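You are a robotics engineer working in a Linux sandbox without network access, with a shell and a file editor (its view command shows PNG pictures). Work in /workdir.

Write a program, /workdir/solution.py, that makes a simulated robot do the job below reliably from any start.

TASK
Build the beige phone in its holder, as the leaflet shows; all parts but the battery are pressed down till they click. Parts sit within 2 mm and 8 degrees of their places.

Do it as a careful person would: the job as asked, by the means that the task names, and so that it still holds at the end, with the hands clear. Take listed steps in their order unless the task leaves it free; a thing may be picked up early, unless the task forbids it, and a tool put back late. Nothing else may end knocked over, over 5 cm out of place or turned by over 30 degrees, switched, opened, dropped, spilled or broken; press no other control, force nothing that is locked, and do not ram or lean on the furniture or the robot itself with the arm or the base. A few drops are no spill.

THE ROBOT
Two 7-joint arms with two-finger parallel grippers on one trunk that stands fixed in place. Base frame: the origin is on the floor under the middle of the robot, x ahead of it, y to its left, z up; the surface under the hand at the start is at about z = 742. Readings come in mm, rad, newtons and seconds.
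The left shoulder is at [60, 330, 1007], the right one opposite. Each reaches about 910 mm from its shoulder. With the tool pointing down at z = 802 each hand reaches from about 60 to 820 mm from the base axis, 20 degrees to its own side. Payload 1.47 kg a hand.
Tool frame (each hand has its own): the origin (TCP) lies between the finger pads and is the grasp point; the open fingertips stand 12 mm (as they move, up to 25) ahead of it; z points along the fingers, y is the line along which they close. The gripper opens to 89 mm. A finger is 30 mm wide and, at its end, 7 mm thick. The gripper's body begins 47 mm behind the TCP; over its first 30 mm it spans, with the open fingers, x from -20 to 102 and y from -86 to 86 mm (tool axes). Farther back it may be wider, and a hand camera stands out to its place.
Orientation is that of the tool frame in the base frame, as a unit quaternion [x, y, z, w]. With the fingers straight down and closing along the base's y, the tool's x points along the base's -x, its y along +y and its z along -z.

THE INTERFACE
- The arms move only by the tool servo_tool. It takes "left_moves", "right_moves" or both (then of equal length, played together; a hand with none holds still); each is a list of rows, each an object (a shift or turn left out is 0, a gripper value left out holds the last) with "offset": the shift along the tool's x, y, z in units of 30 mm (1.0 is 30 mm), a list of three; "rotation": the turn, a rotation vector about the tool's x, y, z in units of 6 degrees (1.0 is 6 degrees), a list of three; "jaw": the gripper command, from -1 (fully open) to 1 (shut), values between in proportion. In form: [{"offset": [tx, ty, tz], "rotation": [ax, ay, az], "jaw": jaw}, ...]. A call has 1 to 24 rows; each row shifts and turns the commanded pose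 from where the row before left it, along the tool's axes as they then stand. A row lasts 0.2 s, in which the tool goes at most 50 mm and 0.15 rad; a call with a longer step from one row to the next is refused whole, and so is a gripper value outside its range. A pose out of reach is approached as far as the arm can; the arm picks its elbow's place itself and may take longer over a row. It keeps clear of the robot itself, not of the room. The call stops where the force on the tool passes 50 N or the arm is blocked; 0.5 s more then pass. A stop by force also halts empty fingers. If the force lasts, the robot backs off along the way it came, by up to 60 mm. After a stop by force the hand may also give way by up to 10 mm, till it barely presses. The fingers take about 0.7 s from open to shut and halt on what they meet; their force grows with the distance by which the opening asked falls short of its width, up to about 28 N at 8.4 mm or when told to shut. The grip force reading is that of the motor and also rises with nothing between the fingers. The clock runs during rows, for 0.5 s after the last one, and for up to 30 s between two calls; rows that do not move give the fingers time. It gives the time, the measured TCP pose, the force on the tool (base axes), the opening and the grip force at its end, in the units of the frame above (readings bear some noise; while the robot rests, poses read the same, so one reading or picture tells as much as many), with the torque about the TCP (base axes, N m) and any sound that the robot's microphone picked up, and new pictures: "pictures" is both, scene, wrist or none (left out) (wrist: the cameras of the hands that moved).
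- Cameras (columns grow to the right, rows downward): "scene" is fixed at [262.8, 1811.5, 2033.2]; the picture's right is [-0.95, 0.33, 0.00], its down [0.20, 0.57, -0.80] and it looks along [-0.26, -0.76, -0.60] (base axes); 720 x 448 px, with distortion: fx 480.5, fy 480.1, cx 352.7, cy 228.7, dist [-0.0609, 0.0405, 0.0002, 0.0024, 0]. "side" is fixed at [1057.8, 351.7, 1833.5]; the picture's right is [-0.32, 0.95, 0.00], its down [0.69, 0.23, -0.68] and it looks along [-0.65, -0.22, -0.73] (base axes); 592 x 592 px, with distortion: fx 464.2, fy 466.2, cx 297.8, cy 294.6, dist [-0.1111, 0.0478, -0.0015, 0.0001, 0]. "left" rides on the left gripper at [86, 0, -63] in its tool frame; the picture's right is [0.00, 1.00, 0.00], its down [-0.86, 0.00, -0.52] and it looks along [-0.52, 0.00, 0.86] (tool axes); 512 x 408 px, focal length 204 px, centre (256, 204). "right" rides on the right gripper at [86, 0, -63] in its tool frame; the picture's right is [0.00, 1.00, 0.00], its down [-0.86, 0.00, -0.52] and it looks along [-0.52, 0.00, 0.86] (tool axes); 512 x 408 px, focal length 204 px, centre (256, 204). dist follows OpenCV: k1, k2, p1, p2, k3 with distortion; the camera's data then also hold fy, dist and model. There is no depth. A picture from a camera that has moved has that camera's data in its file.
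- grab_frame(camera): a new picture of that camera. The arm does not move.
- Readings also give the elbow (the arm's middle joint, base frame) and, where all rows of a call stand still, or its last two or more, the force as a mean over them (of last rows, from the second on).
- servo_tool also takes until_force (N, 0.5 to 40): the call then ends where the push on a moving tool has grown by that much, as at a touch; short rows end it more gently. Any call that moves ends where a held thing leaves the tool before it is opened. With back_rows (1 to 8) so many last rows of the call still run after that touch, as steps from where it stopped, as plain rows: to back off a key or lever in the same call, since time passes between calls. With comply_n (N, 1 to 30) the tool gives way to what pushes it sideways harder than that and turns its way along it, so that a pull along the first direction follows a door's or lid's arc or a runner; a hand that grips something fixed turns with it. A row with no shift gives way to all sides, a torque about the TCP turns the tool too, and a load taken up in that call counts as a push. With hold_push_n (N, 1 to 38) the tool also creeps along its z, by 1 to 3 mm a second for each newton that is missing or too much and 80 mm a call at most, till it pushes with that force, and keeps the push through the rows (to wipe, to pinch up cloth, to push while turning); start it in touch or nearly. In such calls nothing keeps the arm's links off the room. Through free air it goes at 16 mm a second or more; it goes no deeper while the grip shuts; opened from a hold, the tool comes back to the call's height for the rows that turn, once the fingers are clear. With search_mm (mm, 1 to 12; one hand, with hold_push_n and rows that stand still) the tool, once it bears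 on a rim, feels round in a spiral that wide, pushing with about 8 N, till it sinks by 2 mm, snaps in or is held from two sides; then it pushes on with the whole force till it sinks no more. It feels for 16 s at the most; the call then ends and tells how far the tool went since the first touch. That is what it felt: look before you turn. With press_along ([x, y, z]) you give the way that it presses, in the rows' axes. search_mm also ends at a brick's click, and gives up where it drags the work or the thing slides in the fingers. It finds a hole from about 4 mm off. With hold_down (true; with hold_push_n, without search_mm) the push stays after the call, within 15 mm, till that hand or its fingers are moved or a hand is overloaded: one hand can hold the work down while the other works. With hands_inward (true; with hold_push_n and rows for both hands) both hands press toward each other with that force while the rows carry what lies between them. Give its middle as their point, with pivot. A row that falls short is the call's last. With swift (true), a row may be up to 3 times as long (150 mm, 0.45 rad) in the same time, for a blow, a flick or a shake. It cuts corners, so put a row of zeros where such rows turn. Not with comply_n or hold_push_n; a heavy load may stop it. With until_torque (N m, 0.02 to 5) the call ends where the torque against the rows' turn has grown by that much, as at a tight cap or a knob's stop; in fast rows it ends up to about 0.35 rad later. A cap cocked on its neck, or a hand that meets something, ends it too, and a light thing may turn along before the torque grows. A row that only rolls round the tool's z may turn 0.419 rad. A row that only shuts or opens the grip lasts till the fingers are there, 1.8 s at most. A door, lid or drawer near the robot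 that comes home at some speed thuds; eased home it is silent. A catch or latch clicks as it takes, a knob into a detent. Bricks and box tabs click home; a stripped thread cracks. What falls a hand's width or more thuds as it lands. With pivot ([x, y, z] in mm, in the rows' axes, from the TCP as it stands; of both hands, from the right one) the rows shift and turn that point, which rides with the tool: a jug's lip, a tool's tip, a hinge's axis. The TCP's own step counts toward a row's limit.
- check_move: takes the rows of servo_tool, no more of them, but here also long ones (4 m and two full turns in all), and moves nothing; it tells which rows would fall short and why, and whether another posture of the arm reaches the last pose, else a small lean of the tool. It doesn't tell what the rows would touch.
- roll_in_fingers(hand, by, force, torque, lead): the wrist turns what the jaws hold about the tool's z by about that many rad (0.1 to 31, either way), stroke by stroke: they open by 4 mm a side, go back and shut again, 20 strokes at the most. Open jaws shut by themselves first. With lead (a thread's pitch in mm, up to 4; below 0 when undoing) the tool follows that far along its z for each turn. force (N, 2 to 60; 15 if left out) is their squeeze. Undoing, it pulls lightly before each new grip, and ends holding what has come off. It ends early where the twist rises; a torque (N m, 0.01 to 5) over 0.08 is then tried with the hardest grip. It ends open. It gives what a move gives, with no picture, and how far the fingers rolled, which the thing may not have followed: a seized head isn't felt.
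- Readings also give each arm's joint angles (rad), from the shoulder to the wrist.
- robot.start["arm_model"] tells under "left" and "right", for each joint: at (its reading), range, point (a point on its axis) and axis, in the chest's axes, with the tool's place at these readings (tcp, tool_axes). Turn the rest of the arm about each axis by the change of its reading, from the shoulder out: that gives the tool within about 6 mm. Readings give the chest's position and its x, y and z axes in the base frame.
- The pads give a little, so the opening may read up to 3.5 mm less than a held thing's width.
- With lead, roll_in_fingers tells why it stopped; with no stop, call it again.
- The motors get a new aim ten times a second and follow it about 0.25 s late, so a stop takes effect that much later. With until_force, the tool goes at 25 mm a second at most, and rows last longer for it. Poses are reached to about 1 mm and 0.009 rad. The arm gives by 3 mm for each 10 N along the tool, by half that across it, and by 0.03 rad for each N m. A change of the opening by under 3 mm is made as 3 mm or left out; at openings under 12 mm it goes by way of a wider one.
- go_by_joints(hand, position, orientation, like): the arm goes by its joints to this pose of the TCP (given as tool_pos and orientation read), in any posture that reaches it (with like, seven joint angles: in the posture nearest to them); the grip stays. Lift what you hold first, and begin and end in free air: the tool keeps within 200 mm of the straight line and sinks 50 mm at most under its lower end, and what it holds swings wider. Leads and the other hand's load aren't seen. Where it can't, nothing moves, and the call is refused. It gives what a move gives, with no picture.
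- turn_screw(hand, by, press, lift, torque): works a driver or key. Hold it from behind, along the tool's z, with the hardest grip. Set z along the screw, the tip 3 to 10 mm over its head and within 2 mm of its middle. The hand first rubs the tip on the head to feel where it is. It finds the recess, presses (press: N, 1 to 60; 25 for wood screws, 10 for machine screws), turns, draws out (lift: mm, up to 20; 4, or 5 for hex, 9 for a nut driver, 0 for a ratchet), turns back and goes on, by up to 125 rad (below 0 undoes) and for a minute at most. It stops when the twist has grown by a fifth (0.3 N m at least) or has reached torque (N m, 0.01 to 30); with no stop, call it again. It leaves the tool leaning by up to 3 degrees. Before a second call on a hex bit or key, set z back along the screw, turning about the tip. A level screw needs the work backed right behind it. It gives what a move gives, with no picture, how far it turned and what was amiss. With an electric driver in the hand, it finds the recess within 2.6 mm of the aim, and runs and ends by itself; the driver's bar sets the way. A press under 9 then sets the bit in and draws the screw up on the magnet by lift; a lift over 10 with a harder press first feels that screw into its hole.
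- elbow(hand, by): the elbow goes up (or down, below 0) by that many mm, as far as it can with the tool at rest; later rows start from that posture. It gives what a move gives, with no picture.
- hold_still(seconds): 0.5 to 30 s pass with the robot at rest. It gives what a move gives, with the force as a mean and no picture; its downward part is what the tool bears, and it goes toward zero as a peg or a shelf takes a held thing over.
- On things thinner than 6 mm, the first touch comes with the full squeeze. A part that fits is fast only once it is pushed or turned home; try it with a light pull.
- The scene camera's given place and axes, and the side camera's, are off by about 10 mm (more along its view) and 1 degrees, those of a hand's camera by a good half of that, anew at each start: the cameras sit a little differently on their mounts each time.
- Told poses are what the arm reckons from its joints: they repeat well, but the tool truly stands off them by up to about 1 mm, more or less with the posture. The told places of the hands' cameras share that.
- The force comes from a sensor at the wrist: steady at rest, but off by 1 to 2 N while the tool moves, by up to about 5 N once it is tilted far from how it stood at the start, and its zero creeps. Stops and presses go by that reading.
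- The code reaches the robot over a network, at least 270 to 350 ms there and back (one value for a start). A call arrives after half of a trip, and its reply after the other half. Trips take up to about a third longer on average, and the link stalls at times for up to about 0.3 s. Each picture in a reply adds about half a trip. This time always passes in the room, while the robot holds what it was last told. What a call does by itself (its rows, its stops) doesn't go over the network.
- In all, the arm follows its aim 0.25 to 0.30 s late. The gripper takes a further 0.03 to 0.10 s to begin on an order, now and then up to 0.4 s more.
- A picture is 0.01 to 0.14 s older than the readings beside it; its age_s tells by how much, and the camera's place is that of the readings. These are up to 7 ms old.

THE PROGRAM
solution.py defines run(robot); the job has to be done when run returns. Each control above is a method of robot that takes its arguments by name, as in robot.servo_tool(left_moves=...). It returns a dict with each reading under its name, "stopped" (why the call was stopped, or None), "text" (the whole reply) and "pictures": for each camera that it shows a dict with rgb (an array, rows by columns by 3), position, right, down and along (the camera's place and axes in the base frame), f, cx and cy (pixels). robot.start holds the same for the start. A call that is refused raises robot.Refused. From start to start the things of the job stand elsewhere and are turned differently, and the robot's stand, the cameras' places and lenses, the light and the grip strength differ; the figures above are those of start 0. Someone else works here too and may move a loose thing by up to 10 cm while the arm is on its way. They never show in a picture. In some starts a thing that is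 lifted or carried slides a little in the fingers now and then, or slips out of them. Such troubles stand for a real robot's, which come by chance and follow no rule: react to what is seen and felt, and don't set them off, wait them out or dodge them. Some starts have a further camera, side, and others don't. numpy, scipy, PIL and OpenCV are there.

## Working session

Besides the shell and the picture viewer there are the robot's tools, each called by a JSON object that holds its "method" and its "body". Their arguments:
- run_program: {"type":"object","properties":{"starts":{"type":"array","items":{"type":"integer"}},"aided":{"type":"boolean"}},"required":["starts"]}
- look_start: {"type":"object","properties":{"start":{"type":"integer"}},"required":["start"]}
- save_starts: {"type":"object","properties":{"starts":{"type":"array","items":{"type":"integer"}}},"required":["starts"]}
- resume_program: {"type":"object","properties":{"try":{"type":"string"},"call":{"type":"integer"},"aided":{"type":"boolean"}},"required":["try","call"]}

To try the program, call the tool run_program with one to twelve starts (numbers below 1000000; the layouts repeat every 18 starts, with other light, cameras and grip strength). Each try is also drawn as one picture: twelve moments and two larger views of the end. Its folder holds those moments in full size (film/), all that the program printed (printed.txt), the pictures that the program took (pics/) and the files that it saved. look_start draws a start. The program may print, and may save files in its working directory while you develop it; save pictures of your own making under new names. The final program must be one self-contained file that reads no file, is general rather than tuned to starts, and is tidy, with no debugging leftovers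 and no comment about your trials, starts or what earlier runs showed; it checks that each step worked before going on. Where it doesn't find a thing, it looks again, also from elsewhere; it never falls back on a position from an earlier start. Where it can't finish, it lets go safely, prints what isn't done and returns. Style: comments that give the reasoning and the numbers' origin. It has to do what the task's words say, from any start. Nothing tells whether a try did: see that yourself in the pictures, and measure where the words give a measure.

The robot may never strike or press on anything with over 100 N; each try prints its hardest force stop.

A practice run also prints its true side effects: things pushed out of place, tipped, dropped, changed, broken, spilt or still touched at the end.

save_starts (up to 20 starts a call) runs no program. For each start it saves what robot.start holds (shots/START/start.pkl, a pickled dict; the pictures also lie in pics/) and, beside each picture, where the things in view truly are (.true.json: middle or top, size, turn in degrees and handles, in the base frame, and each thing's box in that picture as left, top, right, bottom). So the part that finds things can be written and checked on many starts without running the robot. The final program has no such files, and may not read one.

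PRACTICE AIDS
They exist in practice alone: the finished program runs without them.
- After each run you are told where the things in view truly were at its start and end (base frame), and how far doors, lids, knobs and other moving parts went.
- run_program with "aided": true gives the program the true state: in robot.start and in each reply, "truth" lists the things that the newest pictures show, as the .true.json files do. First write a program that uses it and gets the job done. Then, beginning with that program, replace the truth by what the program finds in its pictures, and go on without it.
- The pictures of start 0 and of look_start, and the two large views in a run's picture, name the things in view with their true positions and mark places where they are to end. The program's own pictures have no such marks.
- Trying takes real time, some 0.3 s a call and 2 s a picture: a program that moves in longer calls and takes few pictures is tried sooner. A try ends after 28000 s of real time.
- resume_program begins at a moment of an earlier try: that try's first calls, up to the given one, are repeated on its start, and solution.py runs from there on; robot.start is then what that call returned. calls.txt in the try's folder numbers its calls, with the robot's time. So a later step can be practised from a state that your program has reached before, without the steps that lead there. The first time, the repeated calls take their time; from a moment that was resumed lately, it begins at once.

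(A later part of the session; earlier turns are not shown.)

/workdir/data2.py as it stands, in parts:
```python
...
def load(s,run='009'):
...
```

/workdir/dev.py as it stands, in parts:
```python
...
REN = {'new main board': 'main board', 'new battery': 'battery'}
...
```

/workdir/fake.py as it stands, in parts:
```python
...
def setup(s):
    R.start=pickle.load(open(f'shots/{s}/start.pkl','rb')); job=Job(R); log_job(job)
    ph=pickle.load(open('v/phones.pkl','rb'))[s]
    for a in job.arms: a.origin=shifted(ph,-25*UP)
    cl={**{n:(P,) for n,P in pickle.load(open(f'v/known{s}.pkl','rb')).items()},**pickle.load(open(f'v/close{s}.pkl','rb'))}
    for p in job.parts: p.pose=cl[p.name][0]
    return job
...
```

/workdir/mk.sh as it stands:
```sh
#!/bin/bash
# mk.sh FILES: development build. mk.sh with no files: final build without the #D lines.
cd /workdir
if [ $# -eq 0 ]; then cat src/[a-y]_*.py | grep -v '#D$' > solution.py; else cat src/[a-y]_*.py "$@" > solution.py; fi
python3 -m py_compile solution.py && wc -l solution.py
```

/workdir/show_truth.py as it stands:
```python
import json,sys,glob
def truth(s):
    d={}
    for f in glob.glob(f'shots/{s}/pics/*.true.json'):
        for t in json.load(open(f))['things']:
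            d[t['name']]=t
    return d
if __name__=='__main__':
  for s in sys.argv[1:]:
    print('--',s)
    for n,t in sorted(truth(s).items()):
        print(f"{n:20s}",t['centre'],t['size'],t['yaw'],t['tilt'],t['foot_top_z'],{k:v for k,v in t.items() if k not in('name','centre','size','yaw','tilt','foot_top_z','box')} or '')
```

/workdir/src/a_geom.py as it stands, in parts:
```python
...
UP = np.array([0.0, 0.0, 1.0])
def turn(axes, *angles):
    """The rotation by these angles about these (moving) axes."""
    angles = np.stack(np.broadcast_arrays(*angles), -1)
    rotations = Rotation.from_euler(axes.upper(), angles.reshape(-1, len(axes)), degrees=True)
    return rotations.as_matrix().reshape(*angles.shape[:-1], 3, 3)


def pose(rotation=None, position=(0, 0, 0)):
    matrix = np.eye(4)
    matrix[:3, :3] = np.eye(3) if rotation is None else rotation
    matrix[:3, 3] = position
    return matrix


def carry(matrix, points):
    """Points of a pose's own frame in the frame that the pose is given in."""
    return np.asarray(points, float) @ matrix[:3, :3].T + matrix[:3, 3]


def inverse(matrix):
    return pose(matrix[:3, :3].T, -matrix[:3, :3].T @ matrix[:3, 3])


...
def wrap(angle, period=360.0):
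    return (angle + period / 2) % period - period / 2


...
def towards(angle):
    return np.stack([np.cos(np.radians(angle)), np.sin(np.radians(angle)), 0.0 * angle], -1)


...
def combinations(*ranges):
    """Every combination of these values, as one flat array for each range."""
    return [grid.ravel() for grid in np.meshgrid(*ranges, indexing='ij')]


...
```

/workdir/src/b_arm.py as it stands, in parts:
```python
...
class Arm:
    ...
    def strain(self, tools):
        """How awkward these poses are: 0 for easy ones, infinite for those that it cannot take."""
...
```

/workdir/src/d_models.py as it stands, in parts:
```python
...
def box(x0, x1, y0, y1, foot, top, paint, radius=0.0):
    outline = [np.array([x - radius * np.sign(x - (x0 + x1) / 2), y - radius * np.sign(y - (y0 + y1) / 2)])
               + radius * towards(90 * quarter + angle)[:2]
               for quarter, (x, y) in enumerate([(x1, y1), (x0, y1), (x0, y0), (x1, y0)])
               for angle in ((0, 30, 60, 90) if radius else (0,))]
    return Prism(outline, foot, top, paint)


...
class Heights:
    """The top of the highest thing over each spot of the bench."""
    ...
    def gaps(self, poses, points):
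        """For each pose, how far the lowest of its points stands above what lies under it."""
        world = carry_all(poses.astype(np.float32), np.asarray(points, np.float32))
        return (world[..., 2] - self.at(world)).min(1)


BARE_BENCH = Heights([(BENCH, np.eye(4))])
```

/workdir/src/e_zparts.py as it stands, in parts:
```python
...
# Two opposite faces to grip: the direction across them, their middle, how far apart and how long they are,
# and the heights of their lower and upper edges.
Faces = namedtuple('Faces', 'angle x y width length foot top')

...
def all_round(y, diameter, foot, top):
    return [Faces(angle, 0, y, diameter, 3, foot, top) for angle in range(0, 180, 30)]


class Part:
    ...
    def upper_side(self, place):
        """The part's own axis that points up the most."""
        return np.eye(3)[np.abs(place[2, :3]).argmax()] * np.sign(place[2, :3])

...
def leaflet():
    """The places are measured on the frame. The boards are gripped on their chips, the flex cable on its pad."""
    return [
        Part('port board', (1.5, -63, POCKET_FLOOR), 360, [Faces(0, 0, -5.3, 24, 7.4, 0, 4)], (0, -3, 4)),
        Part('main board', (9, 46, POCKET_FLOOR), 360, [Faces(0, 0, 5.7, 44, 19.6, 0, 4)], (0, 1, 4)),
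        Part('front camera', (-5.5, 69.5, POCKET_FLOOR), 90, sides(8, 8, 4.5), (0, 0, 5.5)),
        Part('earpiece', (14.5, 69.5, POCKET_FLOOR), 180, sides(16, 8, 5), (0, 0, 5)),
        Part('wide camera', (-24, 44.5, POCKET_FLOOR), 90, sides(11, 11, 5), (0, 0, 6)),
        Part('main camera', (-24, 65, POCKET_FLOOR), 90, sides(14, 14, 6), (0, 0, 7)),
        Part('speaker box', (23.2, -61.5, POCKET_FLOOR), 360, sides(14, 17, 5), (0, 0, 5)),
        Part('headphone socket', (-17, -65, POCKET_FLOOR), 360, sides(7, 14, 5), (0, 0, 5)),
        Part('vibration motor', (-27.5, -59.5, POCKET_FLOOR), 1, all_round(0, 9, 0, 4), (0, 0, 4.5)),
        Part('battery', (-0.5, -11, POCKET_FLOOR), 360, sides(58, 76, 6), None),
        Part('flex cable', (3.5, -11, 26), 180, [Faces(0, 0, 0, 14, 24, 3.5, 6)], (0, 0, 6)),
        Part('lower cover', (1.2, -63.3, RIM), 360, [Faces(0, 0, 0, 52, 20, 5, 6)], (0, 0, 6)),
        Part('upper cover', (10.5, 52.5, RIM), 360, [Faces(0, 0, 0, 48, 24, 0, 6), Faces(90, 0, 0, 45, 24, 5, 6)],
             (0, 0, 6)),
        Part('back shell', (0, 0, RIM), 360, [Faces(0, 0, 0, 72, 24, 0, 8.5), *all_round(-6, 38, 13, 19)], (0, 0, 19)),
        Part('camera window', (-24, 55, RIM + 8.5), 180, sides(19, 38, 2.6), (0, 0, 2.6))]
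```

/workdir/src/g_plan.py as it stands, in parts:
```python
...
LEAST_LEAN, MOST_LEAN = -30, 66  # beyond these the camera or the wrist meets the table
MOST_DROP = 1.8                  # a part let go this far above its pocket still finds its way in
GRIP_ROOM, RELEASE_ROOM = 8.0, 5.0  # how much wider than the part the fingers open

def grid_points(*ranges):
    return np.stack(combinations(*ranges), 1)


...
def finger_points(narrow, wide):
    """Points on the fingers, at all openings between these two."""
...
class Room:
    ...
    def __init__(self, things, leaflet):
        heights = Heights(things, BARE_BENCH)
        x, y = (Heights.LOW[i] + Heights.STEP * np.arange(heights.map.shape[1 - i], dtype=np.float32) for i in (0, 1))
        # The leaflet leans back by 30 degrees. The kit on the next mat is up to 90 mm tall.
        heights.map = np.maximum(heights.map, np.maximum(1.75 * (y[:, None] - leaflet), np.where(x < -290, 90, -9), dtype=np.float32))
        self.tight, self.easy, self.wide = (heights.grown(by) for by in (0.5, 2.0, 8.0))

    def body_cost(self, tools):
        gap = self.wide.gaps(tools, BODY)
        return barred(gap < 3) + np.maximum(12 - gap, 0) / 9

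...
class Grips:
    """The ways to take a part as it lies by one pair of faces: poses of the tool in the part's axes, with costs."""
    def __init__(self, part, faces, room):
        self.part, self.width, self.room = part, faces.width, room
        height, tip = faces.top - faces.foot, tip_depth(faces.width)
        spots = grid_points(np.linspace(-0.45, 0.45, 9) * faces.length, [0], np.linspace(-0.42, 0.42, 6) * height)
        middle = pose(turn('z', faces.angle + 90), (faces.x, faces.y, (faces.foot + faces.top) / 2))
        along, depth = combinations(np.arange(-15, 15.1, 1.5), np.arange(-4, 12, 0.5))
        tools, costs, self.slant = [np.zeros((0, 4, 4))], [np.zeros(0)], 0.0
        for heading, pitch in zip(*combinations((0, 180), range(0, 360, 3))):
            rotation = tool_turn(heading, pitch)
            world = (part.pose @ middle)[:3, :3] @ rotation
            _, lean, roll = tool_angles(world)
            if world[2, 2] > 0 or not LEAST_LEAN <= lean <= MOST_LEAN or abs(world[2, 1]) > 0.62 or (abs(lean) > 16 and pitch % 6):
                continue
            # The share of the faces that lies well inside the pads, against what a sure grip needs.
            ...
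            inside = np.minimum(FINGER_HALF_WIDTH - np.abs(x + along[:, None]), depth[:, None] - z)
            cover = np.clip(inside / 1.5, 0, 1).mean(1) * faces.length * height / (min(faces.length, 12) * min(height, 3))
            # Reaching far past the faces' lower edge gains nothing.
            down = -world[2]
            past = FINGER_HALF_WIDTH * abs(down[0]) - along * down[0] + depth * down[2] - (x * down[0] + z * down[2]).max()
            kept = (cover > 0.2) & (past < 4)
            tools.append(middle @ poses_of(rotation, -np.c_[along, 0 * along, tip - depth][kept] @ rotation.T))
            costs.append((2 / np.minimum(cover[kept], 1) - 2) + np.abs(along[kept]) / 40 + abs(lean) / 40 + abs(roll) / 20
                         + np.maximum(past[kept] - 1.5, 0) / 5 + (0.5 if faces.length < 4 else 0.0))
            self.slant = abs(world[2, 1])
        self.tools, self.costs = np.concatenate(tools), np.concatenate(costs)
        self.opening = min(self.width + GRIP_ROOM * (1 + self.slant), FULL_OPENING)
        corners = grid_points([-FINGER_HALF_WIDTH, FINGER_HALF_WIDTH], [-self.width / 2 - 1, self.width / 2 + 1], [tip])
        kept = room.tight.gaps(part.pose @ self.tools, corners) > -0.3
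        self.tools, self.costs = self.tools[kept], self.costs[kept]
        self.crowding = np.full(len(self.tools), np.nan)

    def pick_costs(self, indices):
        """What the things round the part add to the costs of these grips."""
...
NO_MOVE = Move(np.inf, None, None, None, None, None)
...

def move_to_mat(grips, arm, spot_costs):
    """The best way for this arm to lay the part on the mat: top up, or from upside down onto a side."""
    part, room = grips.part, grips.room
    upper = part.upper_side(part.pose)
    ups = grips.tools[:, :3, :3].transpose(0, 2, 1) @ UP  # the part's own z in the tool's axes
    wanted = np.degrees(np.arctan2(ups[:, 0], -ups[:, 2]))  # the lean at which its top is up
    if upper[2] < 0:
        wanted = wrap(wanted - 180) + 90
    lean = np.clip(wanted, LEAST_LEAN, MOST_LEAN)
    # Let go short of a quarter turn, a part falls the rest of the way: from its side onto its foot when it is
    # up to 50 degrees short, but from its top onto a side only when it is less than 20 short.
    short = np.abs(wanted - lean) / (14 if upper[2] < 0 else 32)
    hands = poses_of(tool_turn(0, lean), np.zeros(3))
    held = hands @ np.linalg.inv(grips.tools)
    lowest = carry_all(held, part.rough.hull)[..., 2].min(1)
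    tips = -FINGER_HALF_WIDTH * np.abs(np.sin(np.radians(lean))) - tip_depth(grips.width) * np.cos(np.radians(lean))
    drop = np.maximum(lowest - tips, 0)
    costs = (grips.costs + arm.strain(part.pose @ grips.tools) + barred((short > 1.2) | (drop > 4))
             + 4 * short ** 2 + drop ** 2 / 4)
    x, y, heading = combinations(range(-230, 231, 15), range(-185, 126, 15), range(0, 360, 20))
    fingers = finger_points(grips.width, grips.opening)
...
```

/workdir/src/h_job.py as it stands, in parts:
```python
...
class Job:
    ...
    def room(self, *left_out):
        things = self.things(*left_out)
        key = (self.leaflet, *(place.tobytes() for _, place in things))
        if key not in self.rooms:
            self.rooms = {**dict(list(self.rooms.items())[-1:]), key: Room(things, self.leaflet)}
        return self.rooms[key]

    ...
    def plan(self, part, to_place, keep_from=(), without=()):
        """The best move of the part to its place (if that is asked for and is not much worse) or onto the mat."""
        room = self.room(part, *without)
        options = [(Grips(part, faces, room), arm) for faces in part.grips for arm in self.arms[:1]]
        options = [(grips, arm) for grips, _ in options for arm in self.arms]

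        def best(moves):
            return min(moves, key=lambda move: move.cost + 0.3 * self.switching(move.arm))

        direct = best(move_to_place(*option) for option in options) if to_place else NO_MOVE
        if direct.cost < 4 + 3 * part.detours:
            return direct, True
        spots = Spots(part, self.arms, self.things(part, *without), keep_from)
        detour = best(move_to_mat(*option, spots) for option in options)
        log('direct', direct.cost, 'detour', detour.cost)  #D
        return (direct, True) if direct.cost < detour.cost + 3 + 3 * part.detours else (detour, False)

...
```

View /workdir/v/a.png

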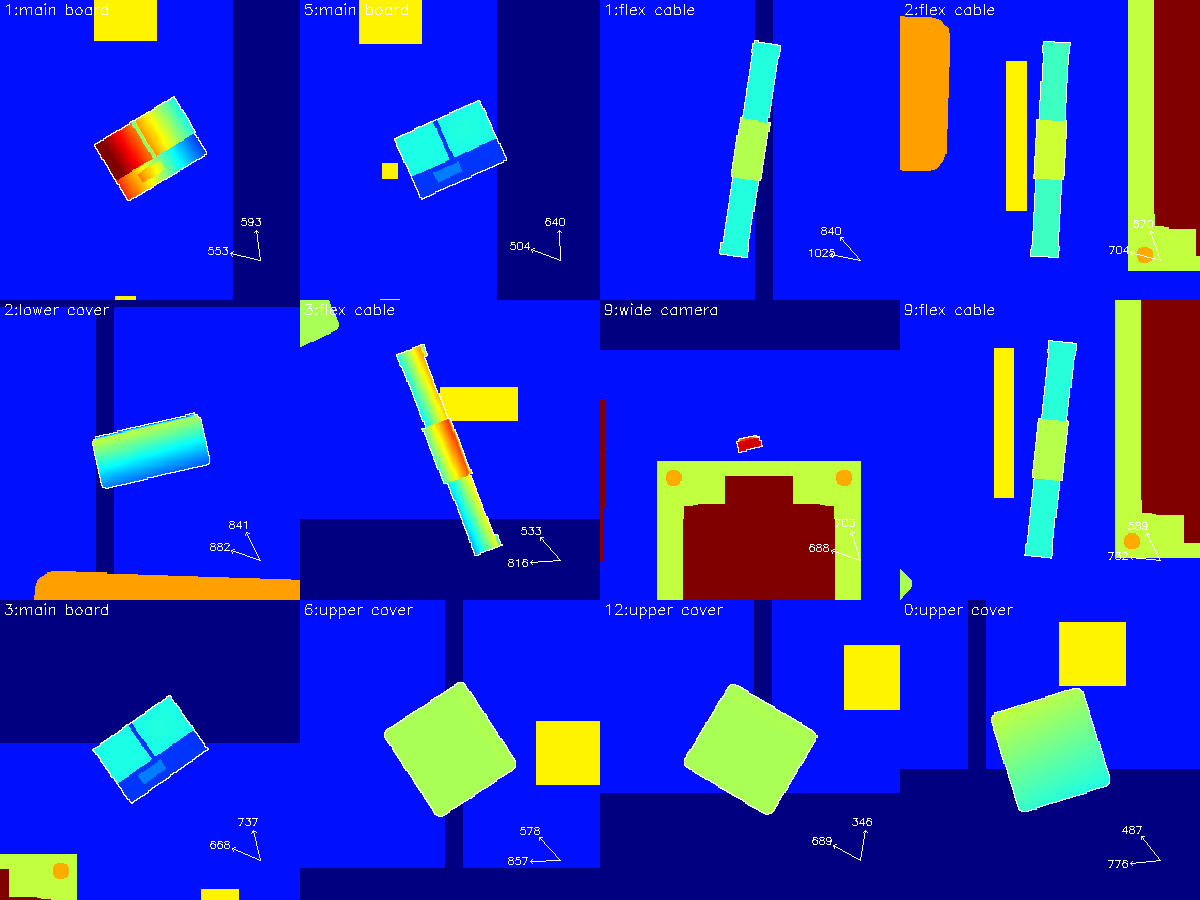

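```bash
cd /workdir && cat > t22.py <<'E'
from fake import *
from show_truth import truth
ph=pickle.load(open('v/phones.pkl','rb')); names={p.name for p in leaflet()}|set(REN)
for s in range(18):
    o=[]
    for n,t in truth(s).items():
        if n in names: continue
        c=carry(inverse(ph[s]),t['centre']); 
        P=inverse(ph[s])@pose(turn('z',t['yaw']),t['centre']); k=carry(P,grid_points([-.5,.5],[-.5,.5],[0])*t['size'])
        if -345<k[:,0].max() and abs(c[1])<300 and c[0]<0 and t['foot_top_z'][1]>742: o.append(f"{n[:9]} x<{k[:,0].max():.0f} y{k[:,1].min():.0f}..{k[:,1].max():.0f} h{t['foot_top_z'][1]-742:.0f}")
    print(s,'; '.join(o))
job=setup(5); p=job.parts[1]; g=Grips(p,p.grips[0],job.room(p)); c=g.pick_costs(np.arange(len(g.tools))); print(len(g.tools),np.isfinite(c).sum())
t=p.pose@g.tools; print((g.room.tight.gaps(t,finger_points(44,52))>-.3).sum(), np.isfinite(g.room.body_cost(t)).sum(), [np.isfinite(a.strain(t)).sum() for a in job.arms])
E
python3 t22.py
```

```text
0 charger b x<-321 y-135..-105 h23; contact f x<-314 y-53..-6 h12
1 
2 leaflet x<153 y180..374 h263
3 
4 
5 
6 charger b x<-322 y-134..-104 h23
7 
8 
9 leaflet x<155 y154..355 h263
10 charger b x<-319 y-149..-117 h23; contact f x<-315 y-67..-18 h12
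11 
12 charger b x<-322 y-135..-105 h23
13 
14 charger b x<-323 y-134..-104 h23; contact f x<-317 y-53..-6 h12
15 
16 
17 
1368 0
1 1336 [np.int64(650), np.int64(1346)]
```

```bash
cd /workdir && cat > t22.py <<'E'
from fake import *
ph=pickle.load(open('v/phones.pkl','rb')); names={p.name for p in leaflet()}|set(REN)
for s in [0,1,2,3,4,5,6,7,9,12,14,15]:
    o=[];T={}
    for l in pickle.load(open(f'runs/009_start{s}/log.pkl','rb'))[0]: T.update({t['name']:t for t in l['truth'] or []})
    for n,t in sorted(T.items()):
        if n in names: continue
        c=carry(inverse(ph[s]),t['centre']); 
        P=inverse(ph[s])@pose(turn('z',t['yaw']),t['centre']); k=carry(P,grid_points([-.5,.5],[-.5,.5],[0])*t['size'])
        if -345<k[:,0].max() and abs(c[1])<400 and c[0]<100 and t['foot_top_z'][1]>765.5 and n[:5]!='phone': o.append(f"{n[:7]} x{k[:,0].min():.0f}..{k[:,0].max():.0f} y{k[:,1].min():.0f}..{k[:,1].max():.0f} h{t['foot_top_z'][1]-742:.0f}")
    print(s,'; '.join(o))
log=pickle.load(open(f'runs/009_start1/log.pkl','rb'))[0]
ims=[l['pic']['rgb'] for l in log if l['tag']=='flex cable'][:2]
cv2.imwrite('v/a.png',np.hstack(ims)[...,::-1])
E
python3 t22.py
```

```text
0 case sl x-376..-302 y45..97 h87; leaflet x-251..202 y163..446 h263
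1 case sl x-379..-304 y43..96 h87; leaflet x-202..227 y203..417 h263
2 case sl x-378..-291 y49..122 h87; leaflet x-267..153 y180..374 h263
3 case sl x-421..-343 y54..111 h87; leaflet x-228..196 y195..397 h263
4 case sl x-377..-303 y45..97 h87; leaflet x-198..237 y213..442 h263
5 case sl x-376..-302 y44..96 h87; leaflet x-266..161 y173..381 h263
6 case sl x-377..-303 y44..96 h87; leaflet x-195..240 y180..409 h263
7 case sl x-414..-328 y67..137 h87; leaflet x-259..162 y214..408 h263
9 case sl x-376..-302 y44..96 h87; leaflet x-269..155 y154..355 h263
12 case sl x-377..-303 y44..96 h87; leaflet x-211..225 y163..393 h263
14 case sl x-415..-337 y71..129 h87; leaflet x-273..160 y181..404 h263
15 case sl x-378..-304 y44..96 h87; leaflet x-258..177 y193..422 h263
```

View /workdir/v/a.png

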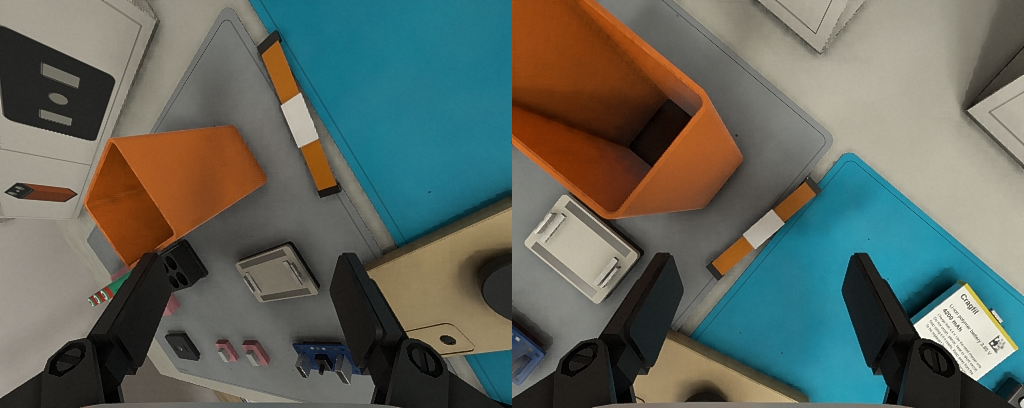

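```bash
cd /workdir && python3 - <<'E'
p='src/g_plan.py'; s=open(p).read()
old=s[s.index("        heights = Heights(things, BARE_BENCH)\n"):s.index("        self.tight, self.easy")]
s=s.replace(old,'''        heights = Heights([*things, (NEXT_KIT, np.eye(4))], BARE_BENCH)
        y = Heights.LOW[1] + Heights.STEP * np.arange(len(heights.map), dtype=np.float32)
        heights.map = np.maximum(heights.map, 1.75 * (y[:, None] - np.float32(leaflet)))  # it leans back by 30 degrees
''')
s=s.replace('''GRIP_ROOM, RELEASE_ROOM''','''NEXT_KIT = [box(-420, -308, -204, 150, 0, 30, 'black'), box(-420, -296, 42, 140, 0, 90, 'black')]  # on the grey mat
GRIP_ROOM, RELEASE_ROOM''',1)
s=s.replace("combinations(np.arange(-15, 15.1, 1.5), np.arange(-4, 12, 0.5))","combinations(np.arange(-21, 21.1, 1.5), np.arange(-4, 12, 0.5))")
s=s.replace("(0.5 if faces.length < 4 else 0.0))","faces.cost)")
s=s.replace('''def move_to_mat(grips, arm, spot_costs):
    """The best way for this arm to lay the part on the mat: top up, or from upside down onto a side."""
    part, room = grips.part, grips.room
    upper = part.upper_side(part.pose)
    ups = grips.tools[:, :3, :3].transpose(0, 2, 1) @ UP  # the part's own z in the tool's axes
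    wanted = np.degrees(np.arctan2(ups[:, 0], -ups[:, 2]))  # the lean at which its top is up
    if upper[2] < 0:
        wanted = wrap(wanted - 180) + 90
    lean = np.clip(wanted, LEAST_LEAN, MOST_LEAN)
    # Let go short of a quarter turn, a part falls the rest of the way: from its side onto its foot when it is
    # up to 50 degrees short, but from its top onto a side only when it is less than 20 short.
    short = np.abs(wanted - lean) / (14 if upper[2] < 0 else 32)
''','''def move_to_mat(grips, arm, spot_costs, upper):
    """The best way for this arm to lay the part on the mat with this axis of it up."""
    part, room = grips.part, grips.room
    ups = upper @ grips.tools[:, :3, :3]
    if not len(ups) or abs(ups[0, 1]) > 0.3:
        return NO_MOVE
    wanted = np.degrees(np.arctan2(ups[:, 0], -ups[:, 2]))
    lean = np.clip(wanted, LEAST_LEAN, MOST_LEAN)
    # Let go askew, a part falls onto its foot from up to 50 degrees off, but stays on a side only from under 20.
    short = np.abs(wanted - lean) / (32 if upper[2] else 14)
''')
open(p,'w').write(s)
p='src/e_zparts.py'; s=open(p).read()
s=s.replace('''# and the heights of their lower and upper edges.
Faces = namedtuple('Faces', 'angle x y width length foot top')''','''# the heights of their lower and upper edges, and how much worse they are to grip than flat faces at the middle.
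Faces = namedtuple('Faces', 'angle x y width length foot top cost', defaults=[0.0])''')
s=s.replace("Faces(angle, 0, y, diameter, 3, foot, top)","Faces(angle, 0, y, diameter, 3, foot, top, 0.5)")
s=s.replace("[Faces(0, 0, 0, 14, 24, 3.5, 6)], (0, 0, 6)),","\n             [Faces(0, 0, 0, 14, 24, 3.5, 6), *[Faces(0, 0, y, 13, 5.5, 0, 4, 4.0) for y in (-47.75, 47.75)]], (0, 0, 6)),")
s=s.replace("180, \n","180,\n")
open(p,'w').write(s)
p='src/h_job.py'; s=open(p).read()
s=s.replace('''        options = [(Grips(part, faces, room), arm) for faces in part.grips for arm in self.arms[:1]]
        options = [(grips, arm) for grips, _ in options for arm in self.arms]
''','''        options = [(grips, arm) for grips in [Grips(part, faces, room) for faces in part.grips] for arm in self.arms]
''')
s=s.replace('''        detour = best(move_to_mat(*option, spots) for option in options)
''','''        # A part is righted a quarter turn at a time. If there is no room for that, it first moves as it lies.
        upper = part.upper_side(part.pose)
        better = [UP] if upper[2] >= 0 else np.rint(towards(np.arange(0, 360, 90)))
        detour = best(move_to_mat(*option, spots, side) for option in options for side in better)
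        if upper[2] < 1 and detour.cost > 12:
            plain = best(move_to_mat(*option, spots, upper) for option in options)
            detour = best([detour, plain._replace(cost=plain.cost + 12 + 3 * part.detours)])
''')
open(p,'w').write(s)
p='src/f_search.py'; s=open(p).read(); open(p,'w').write(s)
E
./mk.sh dev.py; export OMP_NUM_THREADS=1 OPENBLAS_NUM_THREADS=1; (python3 fake.py 1 2 3  > v/f1.txt 2>&1 &) ; python3 fake.py 5 6 9 12 >v/f2.txt 2>&1; sleep 5; cat v/f1.txt v/f2.txt | sed 's/^ *0 #0 //; s/MOVE //' | grep -v 'cost [012]\.[0-9]* w.*goal \[.* 2[3-9]\.[0-9]* *\] 0$' | grep -v 'window.*cost [012].*35' | grep -v 'press\|^direct' | sed 's/  */ /g' | cut -c1-130
```

```text
1679 solution.py
--- 1
port board right cost 0.77 w 24 pick [-104. 0. -0.] put [-100. 0. -0.] tw 97 98 tip [-0. -5.3 0. ] goal [160. 85. 0.] 0
NO main board [211. 14.3 4.4] 12.312499811182558
NO flex cable [-260.4 64.4 -0.2] 1.7075472925031877e-06
--- 2
flex cable right cost 4.38 w 13 pick [-93. 0. -0.] put [90. 0. -0.] tw 96 -67 tip [ -0. -55.2 0.5] goal [ 3.5 -11. 27.5] 0
lower cover left cost 14.25 w 52 pick [103. 54. 1.] put [-160. 42. -0.] tw -17 95 tip [-0. -9.6 12.8] goal [-200. -95. 0.] 0
--- 3
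main board left cost 5.61 w 44 pick [125. 24. -0.] put [90. 24. -0.] tw 27 -23 tip [ 0. 10.4 6.3] goal [ 9. 46. 25.] 0
front camera left cost 10.65 w 8 pick [-153. -9. -0.] put [60. 66. -0.] tw 75 -90 tip [0. 7.5 2.9] goal [-171.6 -52.8 7.2] 105
front camera left cost 2.75 w 8 pick [60. -3. -0.] put [60. 66. -0.] tw -66 -88 tip [-0. -3.1 14.1] goal [-170.6 -36. 1.7] 21
main camera left cost 0.83 w 14 pick [18. -2. 1.] put [180. 57. -0.] tw -86 96 tip [-0. -8.2 12. ] goal [85. 40. 0.6] 0
NO flex cable [-113.9 -171.3 1.4] 21.578021860196976
camera window right cost 1.21 w 19 pick [-86. 16. -3.] put [-80. 0. -0.] tw 98 97 tip [-0. 0. 0.8] goal [ 55. -140. 0.] 0
--- 5
main board left cost 5.07 w 44 pick [115. 9. -0.] put [90. 9. -0.] tw 25 -19 tip [ 0. 23.9 2.3] goal [ 9. 46. 25.] 0
front camera left cost 10.99 w 8 pick [-7. -9. -0.] put [180. 66. -0.] tw -101 103 tip [-0. -7.5 2.9] goal [148.2 40. 7.2] 105
front camera left cost 2.22 w 8 pick [180. -3. -0.] put [180. 66. -0.] tw 80 103 tip [ 0. 3.1 14.1] goal [146.2 40. 1.7] 21
earpiece right cost 2.75 w 16 pick [74. -6. -0.] put [100. 66. -0.] tw -91 -97 tip [-0. -1.8 14.4] goal [ 85.2 -95.9 1.2] 18
main camera right cost 0.67 w 14 pick [-93. -6. -0.] put [180. -6. -0.] tw 110 19 tip [-0. 0.1 2.5] goal [145. 40. 0.] 0
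battery left cost 3.65 w 58 pick [90. 24. -0.] put [90. 24. -0.] tw -29 -25 tip [0. 2.9 7.6] goal [ -0.5 -11. 23.5] 0
--- 6
main camera right cost 5.56 w 14 pick [-90. -12. -0.] put [80. 66. -0.] tw 110 -102 tip [ 6. -0. 3.8] goal [159.3 110.9 8.6] 102
main camera left cost 3.41 w 14 pick [80. 3. -0.] put [160. 66. -0.] tw -8 93 tip [ 0.5 -0. 12. ] goal [161.8 114.3 3.2] 27
speaker box right cost 0.93 w 14 pick [-85. 6. 7.] put [-100. -15. -0.] tw 95 70 tip [0. 5.9 3.6] goal [ 70. -140. 0.3] 0
--- 9
wide camera right cost 13.23 w 11 pick [-77. -0. 0.] put [180. -0. -0.] tw 122 15 tip [-0. -5.5 16. ] goal [81.4 40. 5.5] 90
wide camera left cost 1.78 w 11 pick [-0. -9. -0.] put [180. 66. -0.] tw -95 103 tip [-0. -3.1 12.6] goal [85.9 40. 2.3] 15
speaker box left cost 0.96 w 17 pick [ 2. -1. -1.] put [ -0. -30. -0.] tw -98 -79 tip [-9.7 0. 7.1] goal [160.3 -65. 1.5] 6
flex cable left cost 4.38 w 13 pick [83. 0. -0.] put [90. 0. -0.] tw -30 -16 tip [ 0. 55.2 0.5] goal [ 3.5 -11. 27.5] 0
--- 12
main board right cost 0.56 w 44 pick [ 84. -14. 0.] put [100. 3. -0.] tw -17 -2 tip [0. 5.8 1. ] goal [220. 40. 0.] 0
main camera left cost 1.32 w 14 pick [-16. 1. -1.] put [-0. 42. -0.] tw -73 -93 tip [ 6.4 -0. 9.4] goal [-170. -95. 0.6] 0
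```

{"method": "run_program", "body": {"starts": [0,4], "aided": true}}

```text
start 0: the program ran to its end; ended at 984 s after 516 calls; force stops 0; side effects: none; picture: runs/017_start0/film.png
truly, at the start (base frame, mm): new battery middle [667.0, -7.0, 752.0], turned -135.0 degrees; new main board middle [420.0, -141.0, 744.0], turned -147.0 degrees; port board middle [379.0, -113.0, 744.0], turned -146.0 degrees; earpiece middle [425.0, 46.0, 745.0], turned -134.0 degrees; front camera middle [428.0, 4.0, 745.0], turned 138.0 degrees; main camera middle [497.0, -86.0, 746.0], turned 157.0 degrees; wide camera middle [374.0, 46.0, 745.0], turned 168.0 degrees; headphone socket middle [357.0, -11.0, 752.0], turned -135.0 degrees; speaker box middle [390.0, 128.0, 745.0], turned -124.0 degrees; flex cable middle [530.0, 88.0, 745.0], turned -138.0 degrees; upper cover middle [545.0, 276.0, 745.0], turned -28.0 degrees; lower cover middle [298.0, -83.0, 747.0], turned -74.0 degrees; back shell middle [674.0, 104.0, 751.0], turned 45.0 degrees; camera window middle [432.0, 107.0, 749.0], turned -135.0 degrees; charger board middle [689.0, 315.0, 757.0], turned -135.0 degrees; contact frame middle [753.0, 251.0, 748.0], turned -135.0 degrees
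truly, at the end (base frame, mm): new battery middle [667.0, -7.0, 752.0], turned -135.0 degrees; new main board middle [552.0, -57.0, 768.0], turned -135.0 degrees; port board middle [480.0, 26.0, 768.0], turned -135.0 degrees; main camera middle [455.0, -46.0, 746.0], turned 153.0 degrees; headphone socket middle [357.0, -11.0, 752.0], turned -135.0 degrees; vibration motor middle [491.0, -253.0, 744.0], turned 154.0 degrees; speaker box middle [390.0, 128.0, 745.0], turned -124.0 degrees; flex cable middle [530.0, 88.0, 745.0], turned -138.0 degrees; upper cover middle [545.0, 276.0, 745.0], turned -28.0 degrees; lower cover middle [298.0, -83.0, 747.0], turned -74.0 degrees; back shell middle [674.0, 104.0, 751.0], turned 45.0 degrees; camera window middle [432.0, 107.0, 749.0], turned -135.0 degrees; case sleeve middle [817.0, 173.0, 785.0], turned -135.0 degrees; contact frame middle [753.0, 251.0, 748.0], turned -135.0 degrees; charger board middle [689.0, 315.0, 757.0], turned -135.0 degrees; cell carrier middle [877.0, 311.0, 754.0], turned -135.0 degrees
left: ['main camera', 'speaker box', 'headphone socket', 'vibration motor', 'battery', 'flex cable', 'lower cover', 'upper cover', 'back shell', 'camera window'] 984

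start 4: the program ran to its end; ended at 6511 s after 3377 calls; force stops 0; side effects: none; picture: runs/017_start4/film.png
truly, at the start (base frame, mm): new battery middle [666.0, -1.0, 752.0], turned -140.0 degrees; new main board middle [378.0, -180.0, 748.0], turned -101.0 degrees; port board middle [532.0, -183.0, 744.0], turned -146.0 degrees; earpiece middle [452.0, -52.0, 745.0], turned -160.0 degrees; front camera middle [456.0, 121.0, 745.0], turned 89.0 degrees; main camera middle [592.0, 36.0, 746.0], turned -173.0 degrees; wide camera middle [534.0, 151.0, 745.0], turned 33.0 degrees; headphone socket middle [357.0, -11.0, 752.0], turned -135.0 degrees; vibration motor middle [306.0, -38.0, 744.0], turned -141.0 degrees; speaker box middle [375.0, 28.0, 745.0], turned -109.0 degrees; flex cable middle [527.0, 221.0, 744.0], turned 57.0 degrees; upper cover middle [363.0, 108.0, 744.0], turned 127.0 degrees; lower cover middle [351.0, -115.0, 747.0], turned -152.0 degrees; back shell middle [678.0, 152.0, 751.0], turned -118.0 degrees; camera window middle [438.0, 113.0, 751.0], turned -135.0 degrees; leaflet middle [744.0, -263.0, 873.0], turned -130.0 degrees
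truly, at the end (base frame, mm): new battery middle [519.0, -9.0, 768.0], turned 45.0 degrees; flex cable middle [516.0, -12.0, 771.0], turned 45.0 degrees; upper cover middle [363.0, 108.0, 744.0], turned 127.0 degrees; lower cover middle [351.0, -115.0, 747.0], turned -152.0 degrees; back shell middle [678.0, 152.0, 751.0], turned -118.0 degrees; camera window middle [438.0, 113.0, 751.0], turned -135.0 degrees; case sleeve middle [817.0, 173.0, 785.0], turned -135.0 degrees; contact frame middle [753.0, 251.0, 748.0], turned -135.0 degrees; charger board middle [689.0, 315.0, 757.0], turned -135.0 degrees; cell carrier middle [877.0, 311.0, 754.0], turned -135.0 degrees; dust stopper middle [757.0, 389.0, 750.0], turned -135.0 degrees; leaflet middle [744.0, -263.0, 873.0], turned -130.0 degrees; leaflet middle [1095.0, 150.0, 873.0], turned -135.0 degrees; lithium cell middle [965.0, 371.0, 774.0], turned -55.0 degrees; lithium cell middle [923.0, 414.0, 774.0], turned 65.0 degrees; lithium cell middle [1000.0, 407.0, 774.0], turned -95.0 degrees
left: ['flex cable', 'lower cover', 'upper cover', 'back shell', 'camera window'] 6511
```

```bash
cd /workdir; grep -v '^ *[0-9]* #[0-9]*  *\[' runs/017_start0/out.txt | sed 's/  */ /g' | cut -c1-150 | head -95
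```

```text
 0 #0 phone 0.62 [536.5 -15. 0. ] -136.0
 49 #21 cal left [ 3. -3.2 -5.3 -0.2 -0.2 0. 7.7 -5.4 0.9] 0.1
 49 #21 share 0.98 [0.61, 0.57, 0.56, 0.51, 0.46, 0.6]
 60 #26 touch left 0.94 [-165. 0. -0.]
 60 #26 cal left [ 0.1 0.7 -0.8 0.1 -0. -0. 0. -0. 0. ] 0.1
 105 #46 cal right [-2.7 -7.5 -4.8 0.2 -0. -0.1 9.8 -4.6 1.1] 0.1
 105 #46 share 0.99 [0.57, 0.5, 0.47, 0.53, 0.45, 0.52]
 116 #51 touch right -0.49 [75. 0. -0.]
 116 #51 cal right [-0. -0.4 0.4 -0.1 0. -0. -0. -0. 0. ] 0.1
 216 #113 survey back shell [-189.5 19.7 -0.3] -180 score 64161 (5.7) err [-0.5 1.2 1.2] yaw 0 tilt 0/0
 216 #113 survey battery [-106.4 92.3 6.7] 0 score 27936 (6.1) err [-0.8 0.2 0.7] yaw -1 tilt 0/0
 216 #113 survey upper cover [-218.9 -195.1 -1.3] 107 score 10744 (5.0) err [ 0.4 -0.8 -0.3] yaw 0 tilt 2/3
 216 #113 survey lower cover [ 206.8 -115.6 1. ] 61 score 9166 (7.3) err [-2.5 -0.4 -0. ] yaw -0 tilt 6/6
 216 #113 survey main board [162.3 11.2 -0.2] -11 score 6771 (5.0) err [-1.5 -1.2 0.8] yaw 1 tilt 0/0
 216 #113 survey flex cable [-75.8 -71.7 -0.3] -3 score 6605 (4.7) err [-0. 0.2 0.6] yaw -0 tilt 0/0
 216 #113 survey port board [171.6 -36.7 -0.3] -12 score 2334 (5.4) err [-1.4 -0.3 0.6] yaw -1 tilt 0/0
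 216 #113 survey camera window [ -22.7 -155.2 6. ] 0 score 1994 (2.8) err [-2. -0.6 1. ] yaw -0 tilt 39/43
 216 #113 survey speaker box [ -6.2 -198.7 1.5] 14 score 1060 (4.5) err [-1.5 0.5 1.9] yaw 3 tilt 7/0
 216 #113 survey earpiece [ 26.4 -116.9 0.1] -179 score 766 (6.0) err [-1.7 -0.5 0.5] yaw -0 tilt 0/0
 216 #113 survey wide camera [ 62.2 -152.8 0.3] 33 score 644 (5.3) err [-2.1 -0.4 1.3] yaw -0 tilt 0/0
 216 #113 survey headphone socket [ 114.3 -124.7 6.7] 1 score 518 (5.3) err [-2.3 -0.6 0.2] yaw 0 tilt 0/0
 216 #113 survey vibration motor [191.8 141.3 0.3] 4 score 407 (5.1) err [-0.9 -0.5 1.5] yaw 0 tilt 0/0 (old)
 216 #113 survey front camera [ 54.1 -84.9 -0.1] 2 score 384 (6.0) err [-1.6 -0.3 0.6] yaw -1 tilt 0/0 (old)
 216 #113 survey main camera [-301.6 68.9 11.2] 100 score 99 (0.5) err [-370.8 98.8 6. ] yaw -8 tilt 128/0
 244 #117 MISS left [-5. -9.5 -0.1] 7.1 [175.4 -78.5 -92.9 100.9 -73.1 100.9 21. ] -19.52 112.66 [ 60. -24. -0.]
 255 #122 close port board [173. -36.6 -0.3] -12 score 2143 (5.0) err [-0.1 -0.2 0.6] yaw -1 tilt 0/0
 255 #122 MOVE port board left cost 0.0 w 24 pick [78. 0. -0.] put [90. 0. -0.] tw -3 -9 tip [ 0. -5.3 0. ] goal [ 1.5 -63. 25. ] 0
 261 #125 hover err [-0.1 -0.2 0.6] yaw -1 tilt 0/0
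 265 #127 grip port board miss [-0.1 0.4 0.6] width 24.0 / 24
 267 #129 lifted err [-1.5 -0.3 0.6] yaw -0 tilt 0/0
 274 #133 above err [-0.5 -0.4 0.9] yaw -0 tilt 0/0
 276 #134 touch 0.3 off [-0.1 -0.4 0.3]
 277 #135 down err [-1.3 -0.7 1.3] yaw -0 tilt 0/0
 289 #143 close port board [ 1.7 -63. 24.7] 0 score 1250 (2.9) err [-0.9 -0.3 0.6] yaw -0 tilt 0/0
 299 #148 press port board left cost 0.03 [105. 0. -0.] at [0.1 0.6 0.8] [-0. -0.1 0.3]
 309 #154 HEARD snap
 312 #156 FITTED port board [ 1.5 -63. 23.5] 0 score 0 (0.0) err [-1.2 -0.3 -0.6] yaw -0 tilt 0/0 (old)
 334 #164 close main board [162.6 11.7 -0.3] -12 score 8082 (5.9) err [ 0.8 0.6 -0.7] yaw -0 tilt 0/0
 334 #164 MOVE main board right cost 1.9 w 44 pick [78. -0. -0.] put [90. 0. -0.] tw -81 -72 tip [ 0. 23.7 0. ] goal [ 9. 46. 25.] 0
 347 #170 hover err [ 0.8 0.6 -0.7] yaw -0 tilt 0/0
 352 #173 grip main board miss [ 0.1 0. -0.1] width 44.0 / 44
 355 #175 lifted err [0.3 1.2 0.1] yaw -0 tilt 0/0
 361 #178 above err [-0.7 1.6 -0.1] yaw 1 tilt 0/0
 363 #179 touch 0.9 off [-0.1 0. 0.9]
 364 #180 down err [ 0.4 1.3 -0.5] yaw -0 tilt 0/0
 380 #188 close main board [ 9.2 45.6 25. ] 0 score 2946 (2.2) err [ 0.1 0.2 -0.5] yaw 0 tilt 0/0
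 390 #193 press main board right cost 0.02 [-120. 0. -0.] at [0.2 0.5 2.1] [-0.2 -0.3 0.3]
 401 #200 HEARD snap
 404 #202 FITTED main board [ 9. 46. 23.5] 0 score 0 (0.0) err [-2.1 -0.2 -0.5] yaw -0 tilt 0/0 (old)
 420 #209 close front camera [ 53.8 -84.7 5.2] -86 score 432 (6.8) err [ 0.5 0.8 -1.1] yaw 1 tilt 180/0
 420 #209 direct inf detour 12.41
 420 #209 MOVE front camera right cost 12.41 w 8 pick [-176. -0. -0.] put [180. -0. -0.] tw 7 2 tip [ -0. -12. 4.8] goal [ 85. -95. 5.5] 180
 431 #214 hover err [ 0.5 0.8 -1.1] yaw 1 tilt 180/0
 436 #217 grip front camera miss [ 0.4 -0.2 -0.4] width 8.0 / 8
 438 #219 lifted err [ 0.9 -0.3 -0.5] yaw -0 tilt 180/0
 444 #224 above err [ 0.5 -0.1 -1.7] yaw -0 tilt 180/0
 447 #225 touch -0.4 off [ 90.1 -164.8 -19.9]
 448 #226 down err [ 0.1 0.2 -1.2] yaw 0 tilt 180/0
 470 #236 close front camera [ 85.2 -95. -0.3] 91 score 340 (5.3) err [-1.6 -0.6 0.4] yaw 1 tilt 0/0
 470 #236 MOVE front camera left cost 0.23 w 8 pick [-179. 0. -0.] put [90. 0. -0.] tw 90 -8 tip [0. 9. 0.2] goal [-5.5 69.5 25. ] 0
 482 #241 hover err [-1.6 -0.6 0.4] yaw 1 tilt 0/0
 486 #243 grip front camera miss [-0.5 -0.4 0.2] width 8.0 / 8
 488 #245 lifted err [-1.9 0.1 1. ] yaw 0 tilt 0/0
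 495 #248 above err [-1.1 0.7 0.2] yaw 0 tilt 0/1
 497 #249 touch -0.6 off [-0.2 0.1 -0.6]
 498 #250 down err [-1.9 0. 0.1] yaw 0 tilt 0/0
 512 #258 close front camera [-5.8 69.5 24.7] -1 score 257 (4.0) err [-2. -0.1 1.4] yaw -1 tilt 0/0
 522 #263 press front camera left cost 0.04 [30. 0. -0.] at [ 0.2 -0. 0.7] [-0.1 -0.1 0.4]
 538 #273 HEARD snap
 541 #275 FITTED front camera [-5.5 69.5 23.5] 0 score 0 (0.0) err [-1.7 -0.1 0.2] yaw -0 tilt 0/0 (old)
 564 #283 close earpiece [ 26.8 -116.8 -0.3] 1 score 922 (7.2) err [ 1. 0.5 -1.3] yaw 0 tilt 0/0
 564 #283 MOVE earpiece right cost 1.01 w 8 pick [-179. 0. -0.] put [180. 0. -0.] tw 1 19 tip [ 1.5 -0. 2.5] goal [14.5 69.5 25.3] 0
 572 #288 hover err [ 1. 0.5 -1.3] yaw 0 tilt 0/0
 577 #291 grip earpiece miss [-0.4 -0.2 -0.2] width 8.0 / 8
 579 #293 lifted err [ 0.4 -0.1 -0.5] yaw 1 tilt 0/1
 587 #298 above err [ 1.4 -0.2 -1.4] yaw 0 tilt 0/1
 589 #299 touch 0.53 off [ 0.2 -0.9 0.8]
 590 #300 down err [ 0.6 -0.1 -1.2] yaw 0 tilt 0/1
 602 #308 close earpiece [14.2 69.6 25.1] 1 score 297 (2.3) err [0.1 0.9 0.2] yaw -0 tilt 0/0
 612 #313 press earpiece right cost 0.32 [180. 0. -0.] at [-0.5 -0.2 1.7] [ 0.3 -0.3 0.5]
 624 #320 HEARD snap
 627 #322 FITTED earpiece [14.5 69.5 23.5] 0 score 0 (0.0) err [-1.5 -0.1 -0. ] yaw -1 tilt 0/0 (old)
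 640 #328 close wide camera [ 61.8 -153.2 0.3] 34 score 757 (6.3) err [ 0.1 0.3 -0.2] yaw 1 tilt 0/0
 640 #328 MOVE wide camera left cost 0.15 w 11 pick [34. 0. -0.] put [180. 0. -0.] tw -59 79 tip [ 6. -0. 1.] goal [-24. 44.5 25. ] 0
 659 #335 hover err [-2.4 -0.8 1.3] yaw 1 tilt 0/0
 663 #338 grip wide camera miss [ 0.5 0.3 -0.1] width 10.9 / 11
 666 #340 lifted err [-2.9 -0.1 0.8] yaw 1 tilt 0/0
 674 #343 above err [ 0.1 -0.7 1.1] yaw -0 tilt 0/0
 676 #344 touch 0.0 off [ 0.9 -0.2 0. ]
 677 #345 down err [-0.2 -0.5 1. ] yaw -0 tilt 0/0
 694 #354 close wide camera [-24.2 44.8 24.9] 180 score 532 (4.4) err [-1.4 -0. 0.8] yaw -0 tilt 0/0
 706 #361 press wide camera left cost 0.04 [15. 0. -0.] at [-0.1 -0.1 1. ] [ 0.1 -0.3 0.9]
 720 #370 HEARD snap
 724 #372 FITTED wide camera [-24. 44.5 23.5] 0 score 0 (0.0) err [-1.1 -0.3 -0.5] yaw -0 tilt 0/0 (old)
 735 #378 close main camera [-310.1 85.3 7.1] 91 score 610 (3.1) err [-382. 115.4 0.5] yaw -17 tilt 180/0
```

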